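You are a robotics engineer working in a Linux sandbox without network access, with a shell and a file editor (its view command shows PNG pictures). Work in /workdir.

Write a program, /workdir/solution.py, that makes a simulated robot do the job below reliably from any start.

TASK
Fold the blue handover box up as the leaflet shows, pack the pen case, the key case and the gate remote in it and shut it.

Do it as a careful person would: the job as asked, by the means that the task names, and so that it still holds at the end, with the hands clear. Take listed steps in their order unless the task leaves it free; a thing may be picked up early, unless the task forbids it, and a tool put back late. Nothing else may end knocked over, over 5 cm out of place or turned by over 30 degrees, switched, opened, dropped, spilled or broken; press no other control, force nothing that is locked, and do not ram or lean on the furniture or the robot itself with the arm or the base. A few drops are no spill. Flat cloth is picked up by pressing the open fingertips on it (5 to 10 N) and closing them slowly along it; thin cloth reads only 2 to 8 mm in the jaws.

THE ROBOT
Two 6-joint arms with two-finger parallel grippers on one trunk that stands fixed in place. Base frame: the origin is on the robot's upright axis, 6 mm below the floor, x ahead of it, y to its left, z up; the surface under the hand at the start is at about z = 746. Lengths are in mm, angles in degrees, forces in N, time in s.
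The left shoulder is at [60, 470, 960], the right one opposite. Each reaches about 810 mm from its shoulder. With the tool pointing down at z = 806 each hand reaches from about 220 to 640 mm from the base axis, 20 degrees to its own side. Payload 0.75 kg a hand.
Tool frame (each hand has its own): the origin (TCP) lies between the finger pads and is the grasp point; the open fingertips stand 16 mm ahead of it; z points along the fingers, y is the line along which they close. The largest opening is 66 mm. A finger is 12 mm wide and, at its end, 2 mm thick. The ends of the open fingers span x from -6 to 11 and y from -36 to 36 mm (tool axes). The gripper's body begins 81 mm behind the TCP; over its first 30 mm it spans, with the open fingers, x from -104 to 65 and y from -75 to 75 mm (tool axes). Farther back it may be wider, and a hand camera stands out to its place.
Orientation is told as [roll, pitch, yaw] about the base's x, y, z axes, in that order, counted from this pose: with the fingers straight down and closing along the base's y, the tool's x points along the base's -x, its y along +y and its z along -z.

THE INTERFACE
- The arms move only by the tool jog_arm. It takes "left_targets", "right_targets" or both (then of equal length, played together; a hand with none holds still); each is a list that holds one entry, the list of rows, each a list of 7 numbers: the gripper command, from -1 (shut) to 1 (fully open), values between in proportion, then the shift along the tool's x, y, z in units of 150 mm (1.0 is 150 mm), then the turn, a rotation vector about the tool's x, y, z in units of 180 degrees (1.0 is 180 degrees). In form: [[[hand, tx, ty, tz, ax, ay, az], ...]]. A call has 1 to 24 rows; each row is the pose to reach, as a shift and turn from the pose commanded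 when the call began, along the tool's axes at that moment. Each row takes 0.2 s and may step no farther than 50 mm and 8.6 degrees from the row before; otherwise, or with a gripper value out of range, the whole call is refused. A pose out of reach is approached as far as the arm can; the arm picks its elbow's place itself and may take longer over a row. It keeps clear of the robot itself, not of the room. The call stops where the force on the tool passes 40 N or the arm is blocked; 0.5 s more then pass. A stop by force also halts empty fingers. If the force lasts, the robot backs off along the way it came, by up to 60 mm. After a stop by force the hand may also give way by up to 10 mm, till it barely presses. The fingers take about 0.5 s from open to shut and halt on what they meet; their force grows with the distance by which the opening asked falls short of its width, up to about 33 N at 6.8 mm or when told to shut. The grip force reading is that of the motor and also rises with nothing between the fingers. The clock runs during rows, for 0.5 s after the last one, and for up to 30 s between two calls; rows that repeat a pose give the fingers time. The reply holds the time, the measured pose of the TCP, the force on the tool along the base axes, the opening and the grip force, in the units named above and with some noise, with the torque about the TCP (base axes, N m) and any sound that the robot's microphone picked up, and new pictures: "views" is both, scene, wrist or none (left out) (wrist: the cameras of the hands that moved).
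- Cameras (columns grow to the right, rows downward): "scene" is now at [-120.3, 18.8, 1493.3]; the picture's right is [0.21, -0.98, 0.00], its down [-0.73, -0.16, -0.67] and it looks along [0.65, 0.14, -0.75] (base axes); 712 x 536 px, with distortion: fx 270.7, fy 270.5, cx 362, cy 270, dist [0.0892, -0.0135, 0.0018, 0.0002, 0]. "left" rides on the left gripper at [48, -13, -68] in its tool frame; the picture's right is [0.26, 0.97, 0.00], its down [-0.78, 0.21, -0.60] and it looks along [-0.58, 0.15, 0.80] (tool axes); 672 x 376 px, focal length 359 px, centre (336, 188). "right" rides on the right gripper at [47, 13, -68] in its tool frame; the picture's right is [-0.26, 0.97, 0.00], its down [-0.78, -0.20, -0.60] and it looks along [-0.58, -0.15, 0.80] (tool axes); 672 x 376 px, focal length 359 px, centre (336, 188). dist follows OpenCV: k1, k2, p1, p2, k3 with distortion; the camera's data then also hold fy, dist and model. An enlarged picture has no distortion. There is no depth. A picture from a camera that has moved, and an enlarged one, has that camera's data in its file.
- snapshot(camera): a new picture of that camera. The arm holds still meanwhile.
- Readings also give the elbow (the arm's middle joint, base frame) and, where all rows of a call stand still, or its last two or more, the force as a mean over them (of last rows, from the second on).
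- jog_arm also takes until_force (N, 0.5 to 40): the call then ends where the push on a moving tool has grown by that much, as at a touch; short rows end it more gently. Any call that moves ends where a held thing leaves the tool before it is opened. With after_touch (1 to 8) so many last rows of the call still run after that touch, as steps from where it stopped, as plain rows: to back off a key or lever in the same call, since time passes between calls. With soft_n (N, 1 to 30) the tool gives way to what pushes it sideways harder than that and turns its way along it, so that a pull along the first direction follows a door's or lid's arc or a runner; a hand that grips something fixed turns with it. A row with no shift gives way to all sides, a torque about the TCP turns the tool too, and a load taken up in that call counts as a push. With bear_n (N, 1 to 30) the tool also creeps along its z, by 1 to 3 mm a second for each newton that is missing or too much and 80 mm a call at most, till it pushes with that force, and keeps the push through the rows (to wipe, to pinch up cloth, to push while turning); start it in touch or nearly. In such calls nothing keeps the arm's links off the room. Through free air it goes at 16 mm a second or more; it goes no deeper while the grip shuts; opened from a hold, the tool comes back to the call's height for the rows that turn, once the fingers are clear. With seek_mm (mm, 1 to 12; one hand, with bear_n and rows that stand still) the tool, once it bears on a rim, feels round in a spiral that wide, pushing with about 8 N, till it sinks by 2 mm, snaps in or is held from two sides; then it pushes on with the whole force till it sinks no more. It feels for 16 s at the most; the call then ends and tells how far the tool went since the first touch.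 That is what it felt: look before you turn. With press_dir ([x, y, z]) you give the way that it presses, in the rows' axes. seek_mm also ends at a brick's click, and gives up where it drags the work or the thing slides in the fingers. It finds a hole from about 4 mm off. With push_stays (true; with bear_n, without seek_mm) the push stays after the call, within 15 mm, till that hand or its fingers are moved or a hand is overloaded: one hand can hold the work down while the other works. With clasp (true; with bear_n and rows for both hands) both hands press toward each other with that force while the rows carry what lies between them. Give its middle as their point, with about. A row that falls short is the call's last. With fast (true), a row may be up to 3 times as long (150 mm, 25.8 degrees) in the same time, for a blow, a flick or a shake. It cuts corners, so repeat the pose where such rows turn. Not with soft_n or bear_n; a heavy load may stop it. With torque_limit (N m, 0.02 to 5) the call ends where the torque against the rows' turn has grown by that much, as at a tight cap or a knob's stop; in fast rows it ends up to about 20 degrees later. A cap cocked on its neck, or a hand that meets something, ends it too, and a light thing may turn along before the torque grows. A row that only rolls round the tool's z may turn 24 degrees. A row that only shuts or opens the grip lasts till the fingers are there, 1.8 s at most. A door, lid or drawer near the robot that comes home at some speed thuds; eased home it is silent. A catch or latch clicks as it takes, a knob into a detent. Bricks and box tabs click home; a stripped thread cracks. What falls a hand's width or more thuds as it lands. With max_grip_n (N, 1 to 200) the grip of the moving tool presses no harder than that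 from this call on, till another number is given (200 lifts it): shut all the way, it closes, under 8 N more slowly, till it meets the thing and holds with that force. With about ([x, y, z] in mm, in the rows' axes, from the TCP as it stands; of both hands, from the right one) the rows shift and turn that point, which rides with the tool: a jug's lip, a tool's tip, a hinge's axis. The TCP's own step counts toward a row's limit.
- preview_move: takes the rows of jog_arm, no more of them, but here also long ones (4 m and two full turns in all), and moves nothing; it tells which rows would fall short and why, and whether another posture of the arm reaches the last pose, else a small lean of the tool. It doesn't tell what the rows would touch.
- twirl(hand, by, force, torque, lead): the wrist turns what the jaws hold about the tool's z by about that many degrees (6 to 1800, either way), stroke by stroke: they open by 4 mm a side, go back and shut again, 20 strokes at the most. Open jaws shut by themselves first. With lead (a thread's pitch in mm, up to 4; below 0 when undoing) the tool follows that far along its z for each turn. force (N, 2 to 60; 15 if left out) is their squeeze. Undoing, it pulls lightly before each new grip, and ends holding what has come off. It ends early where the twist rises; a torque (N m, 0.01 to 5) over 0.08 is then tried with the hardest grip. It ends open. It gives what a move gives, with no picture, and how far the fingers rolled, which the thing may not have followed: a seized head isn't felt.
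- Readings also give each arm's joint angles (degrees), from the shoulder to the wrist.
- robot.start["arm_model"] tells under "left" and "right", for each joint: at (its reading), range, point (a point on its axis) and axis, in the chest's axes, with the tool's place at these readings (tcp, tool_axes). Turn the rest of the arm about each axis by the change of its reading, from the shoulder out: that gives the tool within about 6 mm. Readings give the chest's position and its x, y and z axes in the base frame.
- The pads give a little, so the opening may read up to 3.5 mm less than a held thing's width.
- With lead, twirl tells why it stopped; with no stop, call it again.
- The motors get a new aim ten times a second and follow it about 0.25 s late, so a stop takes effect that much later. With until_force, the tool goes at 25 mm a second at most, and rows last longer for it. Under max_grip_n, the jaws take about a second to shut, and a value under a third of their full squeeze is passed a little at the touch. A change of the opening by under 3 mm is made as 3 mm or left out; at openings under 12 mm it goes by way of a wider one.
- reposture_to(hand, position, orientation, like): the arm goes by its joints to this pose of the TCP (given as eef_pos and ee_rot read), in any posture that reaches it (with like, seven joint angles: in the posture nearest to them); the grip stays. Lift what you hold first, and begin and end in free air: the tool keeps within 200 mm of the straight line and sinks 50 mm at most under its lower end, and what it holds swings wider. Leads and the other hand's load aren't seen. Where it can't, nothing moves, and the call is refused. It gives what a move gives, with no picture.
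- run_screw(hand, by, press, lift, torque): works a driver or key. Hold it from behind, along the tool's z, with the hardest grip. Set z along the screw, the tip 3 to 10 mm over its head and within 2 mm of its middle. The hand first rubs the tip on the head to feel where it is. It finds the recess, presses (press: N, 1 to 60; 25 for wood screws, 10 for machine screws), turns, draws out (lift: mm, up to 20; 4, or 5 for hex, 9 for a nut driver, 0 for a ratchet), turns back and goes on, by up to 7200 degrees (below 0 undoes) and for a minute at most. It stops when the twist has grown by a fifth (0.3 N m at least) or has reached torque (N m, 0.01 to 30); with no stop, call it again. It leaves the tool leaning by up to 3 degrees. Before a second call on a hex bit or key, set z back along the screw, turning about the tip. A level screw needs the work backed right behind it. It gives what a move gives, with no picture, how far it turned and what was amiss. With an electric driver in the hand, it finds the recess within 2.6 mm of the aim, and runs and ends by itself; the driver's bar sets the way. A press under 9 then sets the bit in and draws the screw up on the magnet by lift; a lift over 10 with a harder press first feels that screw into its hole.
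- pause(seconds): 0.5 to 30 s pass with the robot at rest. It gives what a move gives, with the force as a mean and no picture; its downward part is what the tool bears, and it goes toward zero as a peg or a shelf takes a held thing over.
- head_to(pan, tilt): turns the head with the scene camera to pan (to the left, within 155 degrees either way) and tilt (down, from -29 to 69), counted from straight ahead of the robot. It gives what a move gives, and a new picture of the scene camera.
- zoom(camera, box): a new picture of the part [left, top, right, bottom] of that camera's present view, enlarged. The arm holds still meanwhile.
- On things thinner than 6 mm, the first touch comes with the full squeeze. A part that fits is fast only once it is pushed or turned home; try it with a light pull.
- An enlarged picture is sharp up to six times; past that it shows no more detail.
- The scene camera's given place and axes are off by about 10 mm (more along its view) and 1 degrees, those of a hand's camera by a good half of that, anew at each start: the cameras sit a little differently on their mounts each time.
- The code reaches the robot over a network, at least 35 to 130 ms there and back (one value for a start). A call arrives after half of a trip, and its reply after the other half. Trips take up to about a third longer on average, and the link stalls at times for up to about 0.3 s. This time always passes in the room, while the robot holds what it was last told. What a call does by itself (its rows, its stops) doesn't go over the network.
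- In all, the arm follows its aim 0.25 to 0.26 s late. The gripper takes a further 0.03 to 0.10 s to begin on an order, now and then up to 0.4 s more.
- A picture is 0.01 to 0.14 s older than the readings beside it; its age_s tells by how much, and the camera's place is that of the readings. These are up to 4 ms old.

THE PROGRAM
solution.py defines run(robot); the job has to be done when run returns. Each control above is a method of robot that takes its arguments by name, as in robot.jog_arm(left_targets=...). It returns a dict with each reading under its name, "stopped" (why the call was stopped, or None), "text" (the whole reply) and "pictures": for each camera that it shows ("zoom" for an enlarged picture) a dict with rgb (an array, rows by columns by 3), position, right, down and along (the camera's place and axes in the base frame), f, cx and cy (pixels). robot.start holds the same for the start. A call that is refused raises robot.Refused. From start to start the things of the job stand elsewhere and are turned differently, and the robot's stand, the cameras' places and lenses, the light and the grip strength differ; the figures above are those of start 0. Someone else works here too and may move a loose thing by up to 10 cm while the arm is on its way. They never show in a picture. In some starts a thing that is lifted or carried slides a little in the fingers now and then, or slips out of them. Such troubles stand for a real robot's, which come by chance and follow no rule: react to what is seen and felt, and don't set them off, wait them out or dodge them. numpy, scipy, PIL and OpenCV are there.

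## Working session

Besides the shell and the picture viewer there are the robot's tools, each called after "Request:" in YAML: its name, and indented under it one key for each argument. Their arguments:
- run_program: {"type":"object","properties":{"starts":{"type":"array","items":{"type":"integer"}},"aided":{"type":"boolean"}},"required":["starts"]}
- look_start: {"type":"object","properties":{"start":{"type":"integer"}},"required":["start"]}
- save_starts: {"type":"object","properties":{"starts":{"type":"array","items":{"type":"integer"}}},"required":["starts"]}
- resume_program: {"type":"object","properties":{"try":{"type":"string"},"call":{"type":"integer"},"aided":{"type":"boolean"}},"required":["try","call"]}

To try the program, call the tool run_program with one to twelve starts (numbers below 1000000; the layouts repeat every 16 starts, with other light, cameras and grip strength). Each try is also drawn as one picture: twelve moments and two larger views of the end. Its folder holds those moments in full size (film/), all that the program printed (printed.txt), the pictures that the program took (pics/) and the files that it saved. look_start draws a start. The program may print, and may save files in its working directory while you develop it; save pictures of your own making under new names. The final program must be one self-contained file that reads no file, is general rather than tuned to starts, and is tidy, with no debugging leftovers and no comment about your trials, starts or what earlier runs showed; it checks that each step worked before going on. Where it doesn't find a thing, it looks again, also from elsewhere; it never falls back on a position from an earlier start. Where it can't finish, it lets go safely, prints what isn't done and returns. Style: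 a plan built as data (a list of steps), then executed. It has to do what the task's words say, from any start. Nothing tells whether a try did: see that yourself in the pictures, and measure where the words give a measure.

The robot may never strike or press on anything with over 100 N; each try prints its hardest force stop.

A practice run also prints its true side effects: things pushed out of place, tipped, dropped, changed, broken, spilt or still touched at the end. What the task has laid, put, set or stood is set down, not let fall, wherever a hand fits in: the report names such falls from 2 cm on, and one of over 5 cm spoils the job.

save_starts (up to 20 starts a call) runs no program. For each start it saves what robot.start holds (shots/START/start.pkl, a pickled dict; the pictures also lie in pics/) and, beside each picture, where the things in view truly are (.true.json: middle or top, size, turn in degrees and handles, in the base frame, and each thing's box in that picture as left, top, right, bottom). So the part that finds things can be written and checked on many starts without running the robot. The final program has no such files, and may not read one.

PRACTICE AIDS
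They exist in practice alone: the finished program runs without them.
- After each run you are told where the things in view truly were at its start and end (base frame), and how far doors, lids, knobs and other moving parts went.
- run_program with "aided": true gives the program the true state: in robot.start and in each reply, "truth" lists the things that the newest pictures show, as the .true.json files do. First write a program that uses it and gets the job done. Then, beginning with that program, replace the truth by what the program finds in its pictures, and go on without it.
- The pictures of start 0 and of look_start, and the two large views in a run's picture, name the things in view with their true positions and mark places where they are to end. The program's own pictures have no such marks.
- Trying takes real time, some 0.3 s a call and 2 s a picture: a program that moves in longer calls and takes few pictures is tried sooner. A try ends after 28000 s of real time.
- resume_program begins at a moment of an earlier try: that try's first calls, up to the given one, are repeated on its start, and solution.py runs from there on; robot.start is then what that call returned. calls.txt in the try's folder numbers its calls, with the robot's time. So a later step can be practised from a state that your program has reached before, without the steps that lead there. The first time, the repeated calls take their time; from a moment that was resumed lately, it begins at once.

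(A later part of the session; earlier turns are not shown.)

```bash
cd /workdir && ls runs/105_start57/pics | head -20 | tr '\n' ' '; grep -h "^map" runs/09[68]*/log.txt runs/105*/log.txt | awk '{print $2, $(NF-3), $(NF-4), $(NF-5)}' | head -0; grep -h "^map" runs/09[68]*/log.txt runs/105*/log.txt | sed -E 's/\[[^]]*\]//g' | awk '{printf "%s/%s ", $2,$4}'; sed -n '/^class View/,/^def /p;/^def outline_fit/,$p' src/d_vision.py
```

```text
000_left.json 000_left.png 000_right.json 000_right.png 000_scene.json 000_scene.png 009_scene.json 009_scene.png 010_scene.json 010_scene.png 011_zoom.json 011_zoom.png 012_zoom.json 012_zoom.png 013_zoom.json 013_zoom.png 014_zoom.json 014_zoom.png 015_zoom.json 015_zoom.png 0.3/0.53 0.41/0.44 0.25/0.59 0.36/0.64 0.22/0.58 0.36/0.59 0.34/0.62 0.32/0.62 0.34/0.6 0.36/0.62 0.25/0.56 0.35/0.62 0.34/0.58 0.32/0.59 0.36/0.58 0.32/0.63 0.35/0.61 0.22/0.59 0.23/0.56 0.41/0.52 0.24/0.64 0.34/0.64 0.21/0.5 0.36/0.57 0.34/0.52 0.32/0.61 0.37/0.59 0.34/0.63 0.32/0.61 0.28/0.51 0.23/0.6 0.36/0.61 0.24/0.56 0.33/0.22 0.33/0.22 0.33/0.22 0.33/0.22 0.33/0.22 0.33/0.22 0.36/0.58 0.34/0.55 class View:
    """A picture with the pose of its camera."""

    def __init__(self, picture, T):
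        self.picture, self.T = picture, T
        self.rgb = picture["rgb"].astype(np.float32)
        self.light = self.rgb.max(axis=2)
        tint = self.rgb[..., 2] - self.rgb[..., 0]
        card = tint > np.maximum(18, 0.3 * self.light)
        self.blue = np.clip(tint / np.median(np.append(tint[card], 60)), -1, 1.2).astype(np.float32)
        hue = tint / (self.rgb[..., 2] + self.rgb[..., 0] + 20)
        self.card = (hue / np.median(np.append(hue[card], 0.38))).astype(np.float32)
        self.hidden = np.zeros(hue.shape, np.float32)

    def hide(self, solids):
        """Leave out what these convex solids cover."""
        for corners in solids:
            hull = cv2.convexHull(np.clip(self.project(corners), -9999, 9999).astype(np.int32))
            cv2.fillConvexPoly(self.hidden, hull, 1)
        self.hidden = cv2.dilate(self.hidden, np.ones((int(self.picture["f"] / 70),) * 2))

    def project(self, points):
        p = self.picture
        local = apply(inverse(self.T), points)
        xy = local[..., :2] / np.maximum(local[..., 2:], 1.0)
        if "dist" in p:
            r2 = np.minimum((xy ** 2).sum(-1, keepdims=True), 3)
            xy = xy * (1 + p["dist"][0] * r2 + p["dist"][1] * r2 ** 2)
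        return xy * (p["f"], p.get("fy", p["f"])) + (p["cx"] - 0.5, p["cy"] - 0.5)

    def sample(self, image, pixels, outside=np.nan):
        pixels = np.clip(pixels, -99, 9999).astype(np.float32)
        return cv2.remap(image, pixels[..., 0], pixels[..., 1], cv2.INTER_LINEAR, borderValue=outside)

    def from_above(self, image, corner, shape, cell):
        """The image laid on the level plane through corner; rows run along y, columns along x."""
        rows, columns = np.indices(shape)
        return self.sample(image, self.project(corner + cell * (columns[..., None] * X + rows[..., None] * Y)), 0)

    def slopes(self, points, normals):
        """Pixels along the image normals for each millimetre that the points move."""
        here = self.project(points)
        return np.stack([((self.project(points + 0.1 * axis) - here) * normals).sum(1) * 10 for axis in (X, Y, Z)], axis=1)

    def colours(self, white):
        """Hue (degrees from red), saturation and brightness, with the light's colour taken out."""
        hue, saturation, brightness = cv2.split(cv2.cvtColor(cv2.GaussianBlur(self.rgb, (0, 0), 0.8) / white, cv2.COLOR_RGB2HSV))
        return wrap(hue), saturation, brightness


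def twist_columns(slopes, points, frame):
def outline_fit(view, votes, solids, centre, span, cell, yaws, ring, share=1.0):
    """Slide and turn the outline of convex solids over a picture's votes, laid on the level plane through centre.

    Returns how well the votes inside it and in a ring round it agree, from -1 to 1, and the pose.
    For a full score, this share of both has to be in view."""
    def shadow(corners, yaw):
        rays = corners @ spin(Z * yaw).T - eye
        return (eye - rays * eye[2] / rays[:, 2:])[:, :2] / cell

    eye, count = view.T[:3, 3] - centre, int(span / cell)
    half = 2 + int(max(np.abs(shadow(np.vstack(solids), yaw)).max() for yaw in yaws) + ring / cell)
    corner, size = centre - cell * (half + count) * (X + Y), (2 * (half + count) + 1,) * 2
    chart, seen = [view.from_above(np.float32(weight * (1 - view.hidden)), corner, size, cell) for weight in (votes, 1)]
    chart, fits = cv2.GaussianBlur(chart, (0, 0), 0.7), []
    for yaw in yaws:
        shape = np.zeros((2 * half + 1,) * 2, np.float32)
        for solid in solids:
            cv2.fillConvexPoly(shape, cv2.convexHull(np.round((shadow(solid, yaw) + half) * 8).astype(np.int32)), 1, shift=3)
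        pattern = 2 * shape - cv2.dilate(shape, cv2.getStructuringElement(cv2.MORPH_ELLIPSE, (1 + 2 * round(ring / cell),) * 2))
        area = share * np.abs(pattern).sum()
        if share < 1:
            area = np.maximum(area, cv2.matchTemplate(seen, np.abs(pattern), cv2.TM_CCORR))
        _, score, _, place = cv2.minMaxLoc(cv2.matchTemplate(chart, pattern, cv2.TM_CCORR) / area)
        fits.append((score, pose(spin(Z * yaw), centre + cell * vec(place[0] - count, place[1] - count, 0))))
    return max(fits, key=lambda fit: fit[0])


def find_box(view, boxes, span):
    """Of these ways for the box to be folded, the one that fits best within span of where it was, roughly placed; or None."""
    votes = np.where(view.card > 0.5, 1.0, -1.0 * (view.light > 75))
    fits = [(*outline_fit(view, votes, box.solids(), box.T[:3, 3], span, 5.0, range(0, 360, 3), 15), box.folds) for box in boxes]
    score, T, folds = max(fits, key=lambda fit: fit[0])
    return Box(T, folds) if score > 0.5 else None


def rim_edges(view, reach):
    """Rim points of the flat blank, their image normals, and how far off the picture shows them."""
    points = EDGE_POINT[EDGE_CUT] + Z * CARD / 2
    pixels = view.project(points)
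    run = unit(view.project(points + np.cross(Z, EDGE_OUT[EDGE_CUT])) - pixels)
    normals = np.stack([-run[:, 1], run[:, 0]], axis=1)
    offsets = np.arange(-reach - 6, reach + 6.1, 0.5)
    probes = pixels[:, None] + normals[:, None] * offsets[:, None]
    blue, light = view.sample(view.blue, probes), view.sample(view.light, probes)
    before, after = blue[:, 12:-13] - 0.3, blue[:, 13:-12] - 0.3
    edge = ((before >= 0) & (after < 0) & (blue[:, 6:-19] > 0.55) & (np.minimum(blue[:, 19:-6], blue[:, 25:]) < 0)
            & (np.maximum(light[:, 19:-6], light[:, 25:]) > 70))
    places = np.where(edge, offsets[12:-13] + 0.5 * before / (before - after + 1e-9), np.inf)
    misses = places[np.arange(len(points)), np.abs(places).argmin(1)]
    found = np.isfinite(misses)
    return points[found], normals[found], misses[found]


def fit_camera(view):
    """Refine view.T, a camera's pose in the flat blank's frame. Returns the fit's weight matrix, or None."""
    for reach in (60, 50, 40, 30, 20, 12, 8, 5, 3, 3):
        points, normals, misses = rim_edges(view, reach)
        J = -twist_columns(view.slopes(points, normals), points, view.T)
        step, H = robust_step(J, misses, reach / 5, np.zeros(6), vec(12, 12, 12, 4, 4, 4))
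        view.T = view.T @ small_pose(step)
    if (np.abs(misses) < 0.7).sum() < max(90, 0.75 * len(misses)):
        return None
    return np.linalg.cholesky(np.linalg.inv(np.linalg.inv(H) + np.diag([0.1] * 3 + [0.004] * 3))).T


class Edges:
    """The edges of the box at which a picture should turn from blue to something else."""

    def __init__(self, view, box, panels=range(len(NAMES))):
        chosen = np.flatnonzero(np.isin(EDGE_PANEL, list(panels)))
        panel, eye = EDGE_PANEL[chosen], view.T[:3, 3]
        frames = np.array(list(box.frames().values()))[panel]
        middle = np.einsum("nij,nj->ni", frames[:, :3, :3], EDGE_POINT[chosen]) + frames[:, :3, 3]
        out, face = np.einsum("nij,nj->ni", frames[:, :3, :3], EDGE_OUT[chosen]), frames[:, :3, 2]
        face = face * np.sign(((eye - middle) * face).sum(1, keepdims=True))
        along = np.cross(face, out)
        across = np.cross(along, unit(eye - middle))
        length, across = np.linalg.norm(across, axis=1), unit(across)
        near, far = middle + face * CARD / 2, middle - face * CARD / 2
        hits, depths = box.cast(eye, np.vstack([near - 5 * across, near + 2 * across, far + 2.5 * across]) - eye)
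        (inside, beside, beyond), behind = hits.reshape(3, -1), depths.reshape(3, -1) > 1
        striped = EDGE_CUT[chosen] & ((face * across).sum(1) < -0.5) & behind[1]
        backed = (inside == panel) | (striped & (inside >= 0) & behind[0])
        points, along = np.vstack([near, far]), np.vstack([along, -along])
        pixels = view.project(points)
        keep = np.append(backed & ((beside < 0) | striped), striped & (beyond >= 0) & behind[2])
        keep &= view.sample(view.hidden, pixels[None], 1)[0] < 0.1
        self.view, self.points, self.pixels = view, points[keep], pixels[keep]
        self.panel, self.length = np.tile(panel, 2)[keep], np.tile(length, 2)[keep]
        run = (view.project(points + along) - pixels)[keep]
        self.normals = unit(np.stack([-run[:, 1], run[:, 0]], axis=1))

    def crossings(self, reach):
        """For each pixel step along the normals, the offset at which the blue ends there, or infinity."""
        offsets = np.arange(-reach - 2, reach + 1.1)
        if not len(self.points):
            return np.zeros((0, 2 * reach + 1))
        card = self.view.sample(self.view.card, self.pixels[:, None] + self.normals[:, None] * offsets[:, None]) - 0.4
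        before, after = card[:, 2:-1], card[:, 3:]
        return np.where((before >= 0) & (after < 0) & (card[:, :-3] > 0.1), offsets[2:-1] + before / (before - after + 1e-9), np.inf)

    def misses(self, reach):
        places = self.crossings(reach)
        return places[np.arange(len(places)), np.abs(places).argmin(1)]

    def score(self, slack):
        """Length of edge that is where it should be, less a part of the length that is not."""
        return float(self.length @ (np.exp(-(self.misses(int(2 * slack)) / slack) ** 2) - 0.3))

    def agree(self, least, share=0.5):
        """Whether this share of the edges, and this many samples of them, are where they should be."""
        return (np.abs(self.misses(3)) < 1.8).sum() >= max(least, share * len(self.points))


def slid(view, box, panels):
    """The box shifted and turned on the table to where these panels fit best."""
    edges, reach = Edges(view, box, panels), 70
    near = cv2.distanceTransform(np.isinf(edges.crossings(reach)).astype(np.uint8).reshape(1, -1), cv2.DIST_L1, 3)
    if near is None:
        return box
    votes = np.pad(np.exp(-(np.minimum(near, 15).reshape(len(edges.points), -1) / 3) ** 2), ((0, 0), (1, 1)))
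    J = twist_columns(view.slopes(edges.points, edges.normals), edges.points, box.T)[:, [0, 1, 5]]
    moves = np.mgrid[-27:28:3, -27:28:3, -10:11].reshape(3, -1).T
    places = np.clip(np.round(J @ moves.T) + reach + 1, 0, 2 * reach + 2).astype(int)
    x, y, yaw = moves[(edges.length @ np.take_along_axis(votes, places, axis=1)).argmax()]
    return Box(box.T @ pose(spin(Z * yaw), (x, y, 0)), box.folds)


def refined(view, box, panels, doubts, reaches):
    """Fit the box's place and its creases to the edges of these panels; doubts tell how far each crease may give."""
    drift = np.zeros(2 + len(NAMES))
    for reach in reaches:
        edges, frames = Edges(view, box, panels), box.frames()
        misses, slopes = edges.misses(reach), view.slopes(edges.points, edges.normals)
        columns = list(twist_columns(slopes, edges.points, box.T)[:, [0, 1, 5]].T)
        for name in NAMES[1:]:
            turning = twist_columns(slopes, edges.points, frames[name] @ shift(vec(*PANELS[name][1], 0)))[:, 3:]
            columns.append(turning @ PANELS[name][2] * np.isin(edges.panel, carried_by(name)))
        found = np.isfinite(misses)
        step = robust_step(np.transpose(columns)[found], misses[found], max(0.7, reach / 5), drift, np.append((10, 10, 4), doubts))[0]
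        drift += step
        box = Box(box.T @ pose(spin(Z * step[2]), (*step[:2], 0)), {name: box.folds[name] + turn for name, turn in zip(NAMES[1:], step[3:])})
    return box


def track(view, box, loose):
    """The box as the picture shows it.

    loose gives a range of angles for each crease that was worked on; untouched and locked creases stay as they are."""
    def settled(open_names):
        return set(range(len(NAMES))).difference(*map(carried_by, open_names))

    waiting = [name for name in NAMES if name in loose]
    firm = {name: angle for name, angle in box.folds.items() if angle in (0, 90) and name not in loose}
    doubts = [1e-9 if name in firm else 6.0 if name in loose else 1.5 for name in NAMES[1:]]
    box = refined(view, slid(view, box, settled(waiting)), settled(waiting), doubts, (8, 5, 3))
    while waiting:
        name = waiting.pop(0)
        panels = settled(waiting).intersection(carried_by(name))
        choices = [box.folded({name: angle}) for angle in (*range(loose[name][0], loose[name][1] + 1, 3), box.folds[name])]
        box = max(choices, key=lambda choice: Edges(view, choice, panels).score(4))
        box = refined(view, box, settled(waiting), doubts, (8, 4))
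    return refined(view, box, settled(()), doubts, (4, 3)).folded(firm)
```

```bash
cd /workdir; wc src/*.py; ls runs/105_start57/pics | head -30; grep -n "def \|^class " src/d_vision.py src/h_pack.py src/e_cell.py
```

```text
   132    403   3233 src/a_geom.py
   334   2133  17526 src/b_arm.py
   152    875   7024 src/c_box.py
   276   1935  15381 src/d_vision.py
   238   1408  11882 src/e_cell.py
   276   1616  13263 src/f_stroke.py
   452   2700  20643 src/g_fold.py
   259   1580  12837 src/h_pack.py
    76    387   3178 src/i_run.py
  2195  13037 104967 total
000_left.json
000_left.png
000_right.json
000_right.png
000_scene.json
000_scene.png
009_scene.json
009_scene.png
010_scene.json
010_scene.png
011_zoom.json
011_zoom.png
012_zoom.json
012_zoom.png
013_zoom.json
013_zoom.png
014_zoom.json
014_zoom.png
015_zoom.json
015_zoom.png
016_zoom.json
016_zoom.png
017_zoom.json
017_zoom.png
018_zoom.json
018_zoom.png
019_zoom.json
019_zoom.png
020_zoom.json
020_zoom.png
src/d_vision.py:5:def camera_pose(picture):
src/d_vision.py:9:class View:
src/d_vision.py:12:    def __init__(self, picture, T):
src/d_vision.py:23:    def hide(self, solids):
src/d_vision.py:30:    def project(self, points):
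src/d_vision.py:39:    def sample(self, image, pixels, outside=np.nan):
src/d_vision.py:43:    def from_above(self, image, corner, shape, cell):
src/d_vision.py:48:    def slopes(self, points, normals):
src/d_vision.py:53:    def colours(self, white):
src/d_vision.py:59:def twist_columns(slopes, points, frame):
src/d_vision.py:65:def robust_step(J, misses, scale, drift, doubt):
src/d_vision.py:75:def finger_edges(view, reach):
src/d_vision.py:100:def fit_mount(views, mount):
src/d_vision.py:114:def outline_fit(view, votes, solids, centre, span, cell, yaws, ring, share=1.0):
src/d_vision.py:119:    def shadow(corners, yaw):
src/d_vision.py:141:def find_box(view, boxes, span):
src/d_vision.py:149:def rim_edges(view, reach):
src/d_vision.py:167:def fit_camera(view):
src/d_vision.py:179:class Edges:
src/d_vision.py:182:    def __init__(self, view, box, panels=range(len(NAMES))):
src/d_vision.py:206:    def crossings(self, reach):
src/d_vision.py:215:    def misses(self, reach):
src/d_vision.py:219:    def score(self, slack):
src/d_vision.py:223:    def agree(self, least, share=0.5):
src/d_vision.py:228:def slid(view, box, panels):
src/d_vision.py:242:def refined(view, box, panels, doubts, reaches):
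src/d_vision.py:259:def track(view, box, loose):
src/d_vision.py:263:    def settled(open_names):
src/h_pack.py:8:class Item:
src/h_pack.py:11:    def __init__(self, name, width, length, height, corner, spot, coloured):
src/h_pack.py:17:    def fit(self, view, white, T, span, turns, cell, share):
src/h_pack.py:28:def resting(cell, T):
src/h_pack.py:35:def sight_item(cell, item, view, camera, T, span, share=1.0):
src/h_pack.py:43:def sight_from_head(cell, item, T, span):
src/h_pack.py:48:def sight_from_hand(cell, arm, item, T, span, share=1.0):
src/h_pack.py:54:def find_item(cell, item):
src/h_pack.py:75:def handling(cell, arm, item, frame, roll, pitch, inner):
src/h_pack.py:86:class Transfer:
src/h_pack.py:89:    def __init__(self, cell, item, T):
src/h_pack.py:101:    def strains(self, places):
src/h_pack.py:104:    def check_held(self, arm):
src/h_pack.py:108:    def pick(self, arm, grip, sure):
src/h_pack.py:126:    def put(self, arm, down):
src/h_pack.py:135:    def make(self, sure):
src/h_pack.py:142:def pack(cell, *items):
src/h_pack.py:160:def behind_lid(back, lid, reach, roll=-45, opening=0, press=0):
src/h_pack.py:166:def spanning(lid, press=3, gap=1):
src/h_pack.py:179:def tuck_flap(cell, front, rear):
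src/h_pack.py:208:def swing_lid_shut(cell):
src/h_pack.py:251:def shut_lid(cell):
src/e_cell.py:18:class Cell:
src/e_cell.py:21:    def __init__(self, robot):
src/e_cell.py:33:    def plate(self):
src/e_cell.py:36:    def map_robot(self):
src/e_cell.py:40:    def head_view(self, picture):
src/e_cell.py:45:    def overview(self):
src/e_cell.py:48:    def close_up(self, points):
src/e_cell.py:55:    def hand_view(self, arm):
src/e_cell.py:58:    def table_colour(self, views):
src/e_cell.py:63:    def free_arms(self):
src/e_cell.py:66:    def room(self, points):
src/e_cell.py:70:    def go(self, arm, goal, opening, least=30):
src/e_cell.py:74:        def gap(height):
src/e_cell.py:80:    def park(self, *arms):
src/e_cell.py:87:    def sight_blank(self):
src/e_cell.py:98:    def box_view(self, loose):
src/e_cell.py:102:    def glance(self, loose, least=0):
src/e_cell.py:112:    def look(self, loose=None):
src/e_cell.py:125:    def angle(self, name, low, high):
src/e_cell.py:130:    def check_box(self):
src/e_cell.py:140:def find_the_blank(cell):
src/e_cell.py:157:def map_the_table(cell):
src/e_cell.py:172:    def on_mat(image):
src/e_cell.py:175:    def patches(chosen):
src/e_cell.py:191:def survey_poses(cell, arm, centre):
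src/e_cell.py:209:def calibrate(cell, side):
src/e_cell.py:229:        def misfit(x):
```

View /workdir/runs/105_start57/pics/012_zoom.png

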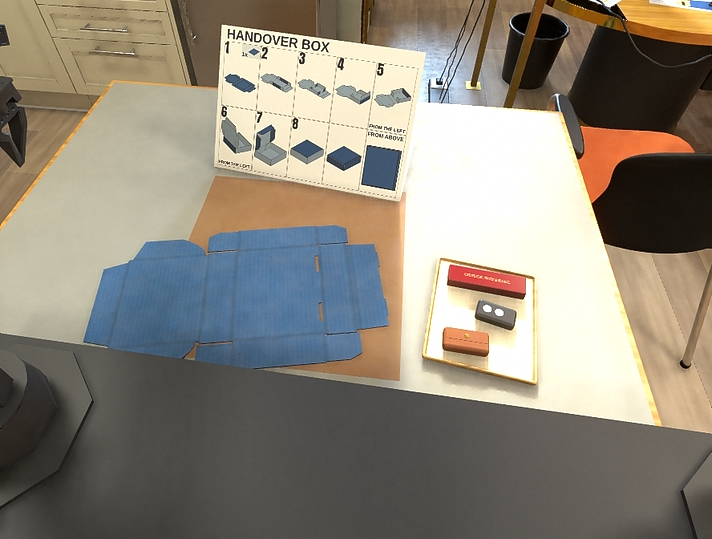

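```bash
cd /workdir; cat src/e_cell.py; sed -n 1,58p src/d_vision.py; sed -n 114,148p src/d_vision.py
```

```text
# ---------------------------------------------------------------- the work place

TABLE_GUESS = 742.0
MAT = block((-210, 210), (-210, 210), (0,))
TABLE_ROUND_MAT = block((-232, 400), (-480, 480), (-50, 50))
TRAY_FLOOR = 5.0
TRAY_RIM = [block(xs, ys, (TRAY_FLOOR, 10)) for s in (-1, 1) for xs, ys in (((84 * s, 90 * s), (-105, 105)), ((-90, 90), (99 * s, 105 * s)))]
# What the hands and the box keep clear of. The robot's own plate is given from between its shoulders.
EMPTY_TRAY = block((-90, 90), (-105, 105), (-50, 10))
LOADED_TRAY = np.vstack([EMPTY_TRAY, block((-80, 80), (-80, 80), (25,))])
LEAFLET_STAND = sections((-50, (-25, 300), (-320, 320)), (275, (95, 300), (-320, 320)))
ROBOT_PLATE = block((-80, 122), (-600, 600), (-185, -110))
SHOULDER = block((-75, 75), (-75, 75), (-110, 60))


class Cell:
    """The robot, and what it knows of the things on the table."""

    def __init__(self, robot):
        self.robot = robot
        self.arms = self.left, self.right = Arm(robot, "left"), Arm(robot, "right")
        self.left.partner, self.right.partner = self.right, self.left
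        self.head = robot.start["pictures"]["scene"]
        self.head_pose = camera_pose(self.head)
        self.table = TABLE_GUESS
        self.box = Box(shift((425, 100, TABLE_GUESS)))
        self.table_top = self.tray = self.hold = None
        self.obstacles, self.white, self.sides = {}, {}, [("side", -1), ("side", 1)]
        self.map_robot()

    def plate(self):
        return ROBOT_PLATE + np.mean([arm.shoulder + arm.base for arm in self.arms], axis=0)

    def map_robot(self):
        self.obstacles["plate"] = planes_of(self.plate())
        self.obstacles.update({arm.side: planes_of(SHOULDER + arm.shoulder + arm.base) for arm in self.arms})

    def head_view(self, picture):
        view = View(picture, self.head_pose)
        view.hide(self.left.solids() + self.right.solids() + [self.plate()])
        return view

    def overview(self):
        return self.head_view(self.robot.snapshot(camera="scene")["pictures"]["scene"])

    def close_up(self, points):
        """Enlarged picture from the head that holds all these points."""
        pixels = View(self.head, self.head_pose).project(points)
        size = self.head["rgb"].shape[1::-1]
        corners = np.clip([pixels.min(0) - 7, pixels.max(0) + 8], 0, size)
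        return self.head_view(self.robot.zoom(camera="scene", box=[int(v) for v in corners.ravel()])["pictures"]["zoom"])

    def hand_view(self, arm):
        return View(self.robot.snapshot(camera=arm.side)["pictures"][arm.side], arm.tool @ arm.mount)

    def table_colour(self, views):
        """Colour of the bare table in these pictures of one camera."""
        around = np.vstack([view.from_above(view.rgb, self.box.T[:3, 3] - (150, 500, 0), (200, 70), 5) for view in views]).reshape(-1, 3)
        return np.median(around[(np.ptp(around, axis=1) < 0.33 * around.max(1)) & (around.max(1) > 80)], axis=0)

    def free_arms(self):
        return [arm for arm in self.arms if not self.hold or arm is not self.hold.arm]

    def room(self, points):
        """How far these points, or each set in a stack of them, stay from the things round the box."""
        return np.min([np.full(points.shape[:-2], 99.0)] + [outside(planes, points).min(-1) for planes in self.obstacles.values()], axis=0)

    def go(self, arm, goal, opening, least=30):
        """Swing an arm to goal, as low as the box and the things round it allow, but this far above the table."""
        card = self.box.raised_points()[::3]

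        def gap(height):
            return min(min(arm.clearance(card, T, OPEN) - 12, self.room(np.vstack(arm.hand_parts(T, OPEN))))
                       for T in arm.route(goal, height, 16))

        arm.swing(goal, opening, max(self.table + np.arange(least, 300, 25), key=lambda height: min(8, gap(height)) - height / 50))

    def park(self, *arms):
        """Take arms up and to their own sides, out of the head's view."""
        for arm in arms:
            rest = pose(TOOL_DOWN, arm.shoulder + vec(250, np.sign(arm.shoulder[1]) * 60, 110))
            if norm((rest - arm.target)[:3, 3]) > 60:
                self.go(arm, rest, OPEN, 70)

    def sight_blank(self):
        """Pose of the flat blank as the head sees it."""
        found = find_box(self.overview(), [self.box], 600)
        if found is None:
            raise Trouble("the flat blank is not in view")
        view = self.close_up(apply(found.T, EDGE_POINT))
        view.T = inverse(found.T) @ self.head_pose
        if fit_camera(view) is None:
            raise Trouble("the blank's outline does not fit")
        return self.head_pose @ inverse(view.T)

    def box_view(self, loose):
        spread = self.box.folded({name: angles[0] for name, angles in loose.items()})
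        return self.close_up(apply(self.box.T, np.vstack(self.box.solids() + spread.solids())))

    def glance(self, loose, least=0):
        """Fit the model of the box to a new picture. Returns whether that worked, with so much seen of each loose panel."""
        view = self.box_view(loose)
        box = track(view, self.box, loose)
        seen = Edges(view, box).agree(110) and all(Edges(view, box, carried_by(name)).agree(least, 0.3) for name in loose)
        looked(self, view, box, loose, seen)  #DEV
        if seen:
            self.box = box
        return seen

    def look(self, loose=None):
        """Bring the model of the box up to date: as things are, then with the hands away, then searching all round."""
        loose = loose or {}
        if self.glance(loose, 12):
            return
        self.park(*self.free_arms())
        if self.glance(loose):
            return
        guesses = [self.box.folded({name: np.quantile(angles, share) for name, angles in loose.items()}) for share in (0.1, 0.3, 0.5) if loose]
        self.box = find_box(self.overview(), [self.box] + guesses, 350) or self.box
        if not self.glance(loose):
            raise Trouble("the box does not look as it should")

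    def angle(self, name, low, high):
        """Look, and tell the angle of a crease that may be anywhere in this range."""
        self.look({name: (low, high)})
        return self.box.folds[name]

    def check_box(self):
        """Make sure that the box still lies where it did."""
        view = self.box_view({})
        box = track(view, self.box, {})
        edges, moved = Edges(view, box), norm(pose_vector(inverse(self.box.T) @ box.T))
        looked(self, view, box, None, edges.agree(0) and moved < 3)  #DEV
        if len(edges.points) > 110 and (moved > 3 or not edges.agree(0)):
            raise Trouble("the box was moved")


def find_the_blank(cell):
    """Find the flat blank, and take the table's height and the head's tilt from it."""
    cell.park(*cell.arms)
    for pan, tilt in ((8, 48), (30, 48), (-15, 48)):
        cell.head = cell.robot.head_to(pan=pan, tilt=tilt)["pictures"]["scene"]
        cell.head_pose = camera_pose(cell.head)
        try:
            T = cell.sight_blank()
        except Trouble:
            continue
        cell.box = Box(level(T))
        cell.head_pose = cell.box.T @ inverse(T) @ cell.head_pose
        cell.table = T[2, 3] - CARD / 2
        return
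    raise Trouble("the flat blank was not found")


def map_the_table(cell):
    """Find the mat under the box, the foot of the leaflet's stand behind it, and the tray."""
    cell.park(*cell.free_arms())
    view = cell.close_up(block((210, 800), (-480, 620), (cell.table,)))
    cell.white["scene"] = cell.table_colour([view])
    hue, saturation, brightness = view.colours(cell.white["scene"])
    brown = (hue > 21) & (hue < 50) & (saturation > 0.25)
    pale = ~brown & (view.card < 0.3) & (brightness > 0.65)
    mat_score, mat = outline_fit(view, 1.0 * brown - pale, [MAT], cell.box.at(0, 0, -CARD / 2), 220, 5.0, range(-50, 40, 2), 20)
    tray_score, tray = outline_fit(view, 2.0 * brown - 1, TRAY_RIM, mat[:3, 3], 560, 3.0, range(0, 180, 3), 6)
    print('map', round(mat_score, 2), mat[:2, 3], round(heading(mat[:, 0])), round(tray_score, 2), tray[:2, 3], round(heading(tray[:, 0])))  #DEV
    if mat_score < 0.1 or tray_score < 0.3:
        raise Trouble("the mat or the tray was not found")
    grid = np.insert(np.mgrid[-212:272:4, -208:209:4].T, 2, 0, axis=2)

    def on_mat(image):
        return view.sample(image.astype(np.float32), view.project(apply(mat, grid)), 0)

    def patches(chosen):
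        return grid[binary_opening(chosen, np.ones((3, 3)))]

    # The table's rim is brown too, so the mat's near edge is taken from the mat's own shade.
    own = np.all([np.abs(on_mat(channel) - np.median(on_mat(channel)[on_mat(brown) > 0.9])) < slack
                  for channel, slack in ((hue, 3.5), (saturation, 0.09))], axis=0)
    mat = mat @ shift(X * (208 + patches(own)[:, 0].min(initial=-165)))
    print('mat', mat[:2, 3], round(heading(mat[:, 0])))  #DEV
    beyond = patches(((on_mat(pale) > 0.5) & (grid[..., 0] > 60) | (grid[..., 0] > 210)) & (np.abs(grid[..., 1]) < 195))
    foot, turn = max(((beyond @ spin(Z * turn)[:, 0]).min(), turn) for turn in range(-15, 16))
    print('stand', foot, turn)  #DEV
    cell.tray, cell.table_top = tray, planes_of(apply(mat, TABLE_ROUND_MAT))
    cell.obstacles["tray"] = planes_of(apply(tray, LOADED_TRAY))
    cell.obstacles["stand"] = planes_of(apply(mat @ pose(spin(Z * turn)) @ shift(X * foot), LEAFLET_STAND))


def survey_poses(cell, arm, centre):
    """Varied tool poses from which the hand camera looks at a point."""
    out = unit((centre - arm.shoulder) * (1, 1, 0))
    across = np.cross(Z, out)
    poses = []
    for lean, cant, yaw, distance in ((0, 0, 0, 380), (20, 20, 60, 330), (50, -15, 130, 340), (20, -20, 90, 300),
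                                      (-10, 15, 10, 290), (15, -15, -60, 380), (35, 15, -110, 300)):
        for extra in range(0, 60, 5):
            R = spin(-across * (lean + extra * 0.4)) @ spin(out * cant) @ spin(Z * (heading(out) + yaw)) @ TOOL_DOWN
            sight = R @ unit(arm.mount[:3, 2] - 0.15 * arm.mount[:3, 1])
            T = pose(R, centre - out * extra * 2 - sight * (distance + 3 * extra) - R @ arm.mount[:3, 3])
            T[2, 3] = max(T[2, 3], cell.table + 130, 990 if T[0, 3] < 280 else 0)
            if arm.margin(T) > 8 and cell.room(np.vstack(arm.hand_parts(T, OPEN))) > 40:
                poses.append(T)
                break
    return poses


def calibrate(cell, side):
    """Find the arm's joint offsets and camera mount from pictures of the flat blank."""
    arm = getattr(cell, side)
    shots = []
    cell.look()
    for T in survey_poses(cell, arm, cell.box.at(0, 40, 0)):
        cell.go(arm, T, OPEN, 90)
        shots.append((arm.joints(), cell.hand_view(arm)))
    cell.park(arm)
    cell.check_box()
    cell.white[side] = cell.table_colour([view for _, view in shots])
    arm.mount = mount = fit_mount([view for _, view in shots], arm.mount)
    for _ in range(2):
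        fits = []
        for q, view in shots:
            view.T = inverse(cell.box.T) @ arm.true_pose(q) @ arm.mount
            weight = fit_camera(view)
            if weight is not None:
                fits.append((q, cell.box.T @ view.T, weight))

        def misfit(x):
            arm.offsets, arm.base, arm.mount = x[:6], x[6:9], about(TIP, x[9:], 1) @ mount
            return np.concatenate([x / np.repeat((2.5, 15, 0.2), (6, 3, 3))] + [
                weight @ pose_vector(inverse(T) @ arm.true_pose(q) @ arm.mount) for q, T, weight in fits])

        misses = misfit(least_squares(misfit, np.zeros(12), loss="soft_l1").x)[12:]
    print('calib', side, len(shots), len(fits), arm.offsets, arm.base, np.abs(misses).reshape(-1, 6).max(1))  #DEV
    if len(fits) < 4 or np.median(np.abs(misses)) > 2:
        raise Trouble(f"the {side} hand's pictures of the blank do not agree")
    cell.map_robot()


# ---------------------------------------------------------------- seeing

def camera_pose(picture):
    return pose(squared(np.stack([picture["right"], picture["down"], picture["along"]], axis=1)), picture["position"])


class View:
    """A picture with the pose of its camera."""

    def __init__(self, picture, T):
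        self.picture, self.T = picture, T
        self.rgb = picture["rgb"].astype(np.float32)
        self.light = self.rgb.max(axis=2)
        tint = self.rgb[..., 2] - self.rgb[..., 0]
        card = tint > np.maximum(18, 0.3 * self.light)
        self.blue = np.clip(tint / np.median(np.append(tint[card], 60)), -1, 1.2).astype(np.float32)
        hue = tint / (self.rgb[..., 2] + self.rgb[..., 0] + 20)
        self.card = (hue / np.median(np.append(hue[card], 0.38))).astype(np.float32)
        self.hidden = np.zeros(hue.shape, np.float32)

    def hide(self, solids):
        """Leave out what these convex solids cover."""
        for corners in solids:
            hull = cv2.convexHull(np.clip(self.project(corners), -9999, 9999).astype(np.int32))
            cv2.fillConvexPoly(self.hidden, hull, 1)
        self.hidden = cv2.dilate(self.hidden, np.ones((int(self.picture["f"] / 70),) * 2))

    def project(self, points):
        p = self.picture
        local = apply(inverse(self.T), points)
        xy = local[..., :2] / np.maximum(local[..., 2:], 1.0)
        if "dist" in p:
            r2 = np.minimum((xy ** 2).sum(-1, keepdims=True), 3)
            xy = xy * (1 + p["dist"][0] * r2 + p["dist"][1] * r2 ** 2)
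        return xy * (p["f"], p.get("fy", p["f"])) + (p["cx"] - 0.5, p["cy"] - 0.5)

    def sample(self, image, pixels, outside=np.nan):
        pixels = np.clip(pixels, -99, 9999).astype(np.float32)
        return cv2.remap(image, pixels[..., 0], pixels[..., 1], cv2.INTER_LINEAR, borderValue=outside)

    def from_above(self, image, corner, shape, cell):
        """The image laid on the level plane through corner; rows run along y, columns along x."""
        rows, columns = np.indices(shape)
        return self.sample(image, self.project(corner + cell * (columns[..., None] * X + rows[..., None] * Y)), 0)

    def slopes(self, points, normals):
        """Pixels along the image normals for each millimetre that the points move."""
        here = self.project(points)
        return np.stack([((self.project(points + 0.1 * axis) - here) * normals).sum(1) * 10 for axis in (X, Y, Z)], axis=1)

    def colours(self, white):
        """Hue (degrees from red), saturation and brightness, with the light's colour taken out."""
        hue, saturation, brightness = cv2.split(cv2.cvtColor(cv2.GaussianBlur(self.rgb, (0, 0), 0.8) / white, cv2.COLOR_RGB2HSV))
        return wrap(hue), saturation, brightness


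def outline_fit(view, votes, solids, centre, span, cell, yaws, ring, share=1.0):
    """Slide and turn the outline of convex solids over a picture's votes, laid on the level plane through centre.

    Returns how well the votes inside it and in a ring round it agree, from -1 to 1, and the pose.
    For a full score, this share of both has to be in view."""
    def shadow(corners, yaw):
        rays = corners @ spin(Z * yaw).T - eye
        return (eye - rays * eye[2] / rays[:, 2:])[:, :2] / cell

    eye, count = view.T[:3, 3] - centre, int(span / cell)
    half = 2 + int(max(np.abs(shadow(np.vstack(solids), yaw)).max() for yaw in yaws) + ring / cell)
    corner, size = centre - cell * (half + count) * (X + Y), (2 * (half + count) + 1,) * 2
    chart, seen = [view.from_above(np.float32(weight * (1 - view.hidden)), corner, size, cell) for weight in (votes, 1)]
    chart, fits = cv2.GaussianBlur(chart, (0, 0), 0.7), []
    for yaw in yaws:
        shape = np.zeros((2 * half + 1,) * 2, np.float32)
        for solid in solids:
            cv2.fillConvexPoly(shape, cv2.convexHull(np.round((shadow(solid, yaw) + half) * 8).astype(np.int32)), 1, shift=3)
        pattern = 2 * shape - cv2.dilate(shape, cv2.getStructuringElement(cv2.MORPH_ELLIPSE, (1 + 2 * round(ring / cell),) * 2))
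        area = share * np.abs(pattern).sum()
        if share < 1:
            area = np.maximum(area, cv2.matchTemplate(seen, np.abs(pattern), cv2.TM_CCORR))
        _, score, _, place = cv2.minMaxLoc(cv2.matchTemplate(chart, pattern, cv2.TM_CCORR) / area)
        fits.append((score, pose(spin(Z * yaw), centre + cell * vec(place[0] - count, place[1] - count, 0))))
    return max(fits, key=lambda fit: fit[0])


def find_box(view, boxes, span):
    """Of these ways for the box to be folded, the one that fits best within span of where it was, roughly placed; or None."""
    votes = np.where(view.card > 0.5, 1.0, -1.0 * (view.light > 75))
    fits = [(*outline_fit(view, votes, box.solids(), box.T[:3, 3], span, 5.0, range(0, 360, 3), 15), box.folds) for box in boxes]
    score, T, folds = max(fits, key=lambda fit: fit[0])
    return Box(T, folds) if score > 0.5 else None
```

```bash
cd /workdir; sed -n 1,158p src/h_pack.py; cat src/i_run.py
```

```text
# ---------------------------------------------------------------- packing

GOOD_MATCH, FAIR_MATCH = 0.55, 0.38


class Item:
    """A thing to pack. Its frame lies under its middle, with x across it and y along it."""

    def __init__(self, name, width, length, height, corner, spot, coloured):
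        self.name, self.width, self.coloured = name, width, coloured
        core = block(*np.outer(vec(width - 1, length - 1, height) / 2 - corner, (-1, 1)))
        self.solid = rounded(core, corner) + Z * height / 2
        self.spot = pose(spin(Z * 90), (*spot, CARD / 2))

    def fit(self, view, white, T, span, turns, cell, share):
        """Score and pose of the best match within span of a pose, turned from it by one of turns."""
        votes = 2.0 * binary_fill_holes(self.coloured(*view.colours(white))) - 1
        return outline_fit(view, votes, [self.solid], T[:3, 3], span, cell, heading(T[:, 0]) + np.array(turns), 12, share)


PEN_CASE = Item("pen case", 36, 135, 20, 2, (0, 29), lambda hue, sat, light: (hue > -25) & (hue < 10) & (sat > 0.15))
KEY_CASE = Item("key case", 38, 74, 20, 6, (-40, -24), lambda hue, sat, light: (hue > 10) & (hue < 22) & (sat > 0.35))
REMOTE = Item("gate remote", 36, 66, 18, 5, (42, -24), lambda hue, sat, light: (sat < 0.25) & (light < 0.62))


def resting(cell, T):
    """This pose set down on what is under it: the box's floor, the tray or the table."""
    in_box = (np.abs(apply(inverse(cell.box.T), T[:3, 3])[:2]) < (SIDE_X, WALL_Y)).all()
    on_tray = outside(cell.obstacles["tray"], T[:3, 3]) < 0
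    return shift(Z * (cell.table + (CARD if in_box else TRAY_FLOOR * on_tray) - T[2, 3])) @ T


def sight_item(cell, item, view, camera, T, span, share=1.0):
    """Score and pose of the best match for an item within span of this pose, if a picture shows this share of it."""
    T = item.fit(view, cell.white[camera], resting(cell, T), span, range(-90, 90, 5), 2.5, share)[1]
    score, T = item.fit(view, cell.white[camera], resting(cell, T), 10, range(-5, 6), 1.0, share)
    sighted(cell, item, view, camera, score, T)  #DEV
    return score, resting(cell, T)


def sight_from_head(cell, item, T, span):
    view = cell.close_up(T[:3, 3] + block(*[(-span - 60, span + 60)] * 2, (0, 25)))
    return sight_item(cell, item, view, "scene", T, span)


def sight_from_hand(cell, arm, item, T, span, share=1.0):
    view = cell.hand_view(arm)
    view.hide([finger[:12] for finger in arm.hand_parts(arm.tool, arm.opening)[:2]])
    return sight_item(cell, item, view, arm.side, T, span, share)


def find_item(cell, item):
    """Look for an item in the box, on the tray and all round them; then with a hand's camera."""
    cell.park(*cell.arms)
    cell.look()
    sightings = []
    # An item that was dropped may lie askew and match less well.
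    for centre, span, enough in ((cell.box.T, 75, GOOD_MATCH), (cell.tray, 100, GOOD_MATCH), (blend(cell.tray, cell.box.T, 0.3), 300, FAIR_MATCH)):
        sightings.append(sight_from_head(cell, item, centre, span))
        score, T = max(sightings, key=lambda sighting: sighting[0])
        if score > enough:
            return T
    for centre in (cell.tray, cell.box.T):
        for viewpoint in survey_poses(cell, cell.right, centre[:3, 3])[:2]:
            cell.go(cell.right, viewpoint, OPEN, 90)
            score, T = sight_from_hand(cell, cell.right, item, centre, 200)
            if score > GOOD_MATCH:
                cell.park(cell.right)
                return T
    raise Trouble(f"the {item.name} was not found")


def handling(cell, arm, item, frame, roll, pitch, inner):
    """Stroke down to an item that lies in this frame, and up again."""
    wide = item.width + 12
    tilted = frame @ pose(spin(Y * roll), (0, 0, 6 + abs(roll) / 7))
    stroke = Stroke(cell, arm, [tilted], [(wide / 2, z, 0, wide) for z in (64, 0, 64)], (pitch,), (inner,))
    card, T = cell.box.raised_points(), cell.box.T @ stroke.poses[0, 2]
    room = min(np.vstack(arm.hand_parts(T, wide)[2:])[:, 2].min() - cell.table - 25, arm.clearance(card, T))
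    stroke.bias += 3 * max(0, -arm.clearance(card, T, item.width)) + shortfall(room) + abs(roll) / 12 + abs(pitch) / 80
    return stroke


class Transfer:
    """The ways in which either hand can take an item, by its long sides, from a pose to its spot in the box."""

    def __init__(self, cell, item, T):
        self.cell, self.item, self.T, self.ways = cell, item, T, []
        for arm, *lean in itertools.product(cell.arms, (0, 11, -11, 20, -20), (0, 14, -14, 27, -27, 40, -40), (1, -1)):
            strain = handling(cell, arm, item, inverse(cell.box.T) @ T, *lean).strains(cell.box.T[None]).min()
            for spot in (item.spot, item.spot @ pose(spin(Z * 180))) if strain < 12 else ():
                putting = handling(cell, arm, item, spot, *lean)
                putting.bias += strain
                if putting.bias < 15:
                    self.ways.append((putting, spot))
        if not self.ways:
            raise Trouble(f"the {item.name} lies out of reach")

    def strains(self, places):
        return np.hstack([putting.strains(places) for putting, _ in self.ways])

    def check_held(self, arm):
        if not 12 < arm.opening < self.item.width + 8:
            raise Trouble(f"the {self.item.name} is not in the hand")

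    def pick(self, arm, grip, sure):
        """Take the item, unless the hand's camera shows it elsewhere and its place is not sure. Returns whether it is taken."""
        cell, item = self.cell, self.item
        cell.go(arm, shift(Z * 30) @ self.T @ grip, item.width + 20, 45)
        arm.settle()
        score, seen = sight_from_hand(cell, arm, item, self.T, 10, 0.4)
        miss = (inverse(self.T) @ seen)[:3, 3] * (score > FAIR_MATCH)
        if not sure and (score < GOOD_MATCH or norm(miss) > 14):
            return False
        down = self.T @ shift(X * np.clip(miss[0], -12, 12)) @ grip
        arm.follow([Goal(shift(Z * height) @ down, arm.grip) for height in (22, 0)], pace=5)
        arm.settle(2, 2)
        arm.jaws(0, 6, max_grip_n=22)
        note(cell, 'picked', arm)  #DEV
        arm.move(shift(Z * 15) @ down)
        self.check_held(arm)
        return True

    def put(self, arm, down):
        self.cell.go(arm, shift(Z * 60) @ down, 0, 66)
        arm.settle()
        self.check_held(arm)
        arm.follow([Goal(shift(Z * 8) @ down, 0), Goal(shift(Z * 3) @ down, 0), Goal(down, 0), Goal(down, 0, -3 * Z)])
        note(self.cell, 'put', arm)  #DEV
        arm.follow([Goal(down, 0)] + [Goal(down, self.item.width + 10)] * 3)
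        arm.move(shift(Z * 60) @ down)

    def make(self, sure):
        putting, spot = self.ways[self.strains(self.cell.box.T[None]).argmin()]
        print('  transfer', putting.stances[0].pitch, putting.stances[0].inner, self.strains(self.cell.box.T[None]).min().round(1), putting.arm.side, round(np.degrees(np.arcsin(putting.stances[0].frame[2, 0]))))  #DEV
        if self.pick(putting.arm, inverse(spot) @ putting.poses[0, 2], sure):
            self.put(putting.arm, self.cell.box.T @ putting.poses[0, 2])


def pack(cell, *items):
    for item in items:
        tried_at = np.inf
        for _ in range(7):
            T = find_item(cell, item)
            miss = inverse(cell.box.T @ item.spot) @ T
            if np.abs(miss[:2, 3]).max() < 9 and abs(wrap(heading(miss[:, 0]), 180)) < 9:
                break
            transfer = Transfer(cell, item, T)
            if not place_for(cell, front_grip(cell), transfer, bearable=3):
                transfer.make(sure=norm(T[:3, 3] - tried_at) < 5)
                tried_at = T[:3, 3]
        else:
            raise Trouble(f"the {item.name} does not lie in its place")


# ---------------------------------------------------------------- shutting


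# ---------------------------------------------------------------- the plan

PLAN = [
    ("find the flat blank", find_the_blank),
    ("find the tray and the leaflet's stand", map_the_table),
    ("calibrate the left hand", calibrate, "left"),
    ("calibrate the right hand", calibrate, "right"),
    ("choose the side to begin with", order_sides),
    ("raise the first side", raise_side, 0),
    ("crease the first side well", overbend_side, 0),
    ("raise the second side", raise_side, 1),
    ("crease the second side well", overbend_side, 1),
    ("turn in the left back ear", turn_ear_in, ("back ear", -1), 84, 152),
    ("turn in the left front ear", turn_ear_in, ("front ear", -1), 80, 146),
    ("turn in the right front ear", turn_ear_in, ("front ear", 1), 80, 146),
    ("turn in the right back ear", turn_ear_in, ("back ear", 1), 84, 152),
    ("set the right side upright again", straighten_side, 1),
    ("raise the front wall", raise_front),
    ("crease the front wall's top", bend_top),
    ("roll the inner wall over into its slots", lock_front),
    ("square the left back ear", turn_ear_in, ("back ear", -1), 83, 146),
    ("square the right back ear", turn_ear_in, ("back ear", 1), 83, 146),
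    ("raise the back wall", raise_back),
    ("fold in the lid's left wing", fold_wing, -1),
    ("crease the left wing well", nip_wing, -1),
    ("fold in the lid's right wing", fold_wing, 1),
    ("crease the right wing well", nip_wing, 1),
    ("fold in the lid's flap", fold_flap),
    ("pack the pen case", pack, PEN_CASE),
    ("pack the key case", pack, KEY_CASE),
    ("pack the gate remote", pack, REMOTE),
    ("see that all three lie in the box", pack, PEN_CASE, KEY_CASE, REMOTE),
    ("shut the lid", shut_lid),
]


def let_go(cell):
    """Free both hands from whatever they hold or touch, and take them away."""
    cell.hold = None
    for arm in sorted(cell.arms, key=lambda arm: -arm.tip()[2]):
        for _ in range(3):
            try:
                arm.recover()
                if arm.tip()[2] < cell.table + 220:
                    if arm.grip == 0 and arm.opening > 25:
                        arm.move(shift(Z * (cell.table + 12 - arm.tip()[2])) @ arm.target, pace=5)
                    arm.jaws(min(OPEN, arm.opening + 12), 3)
                    arm.withdraw(60)
                cell.park(arm)
                break
            except (Trouble, cell.robot.Refused) as trouble:
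                print(f"While letting go: {trouble}")


def carry_out(cell, what, step, *arguments):
    """Do one step of the plan, beginning it afresh after trouble. Returns whether it is done."""
    for _ in range(6):
        try:
            step(cell, *arguments)
            return True
        except (Trouble, cell.robot.Refused) as trouble:
            print(f"While trying to {what}: {trouble}")
            troubled(cell)  #DEV
            let_go(cell)
    return False


def run(robot):
    cell = Cell(robot)
    for number, entry in enumerate(PLAN):
        if not carry_out(cell, *entry):
            print("Not done:", "; ".join(what for what, *_ in PLAN[number:]))
            return
    print("The box is folded, packed and shut.")
```

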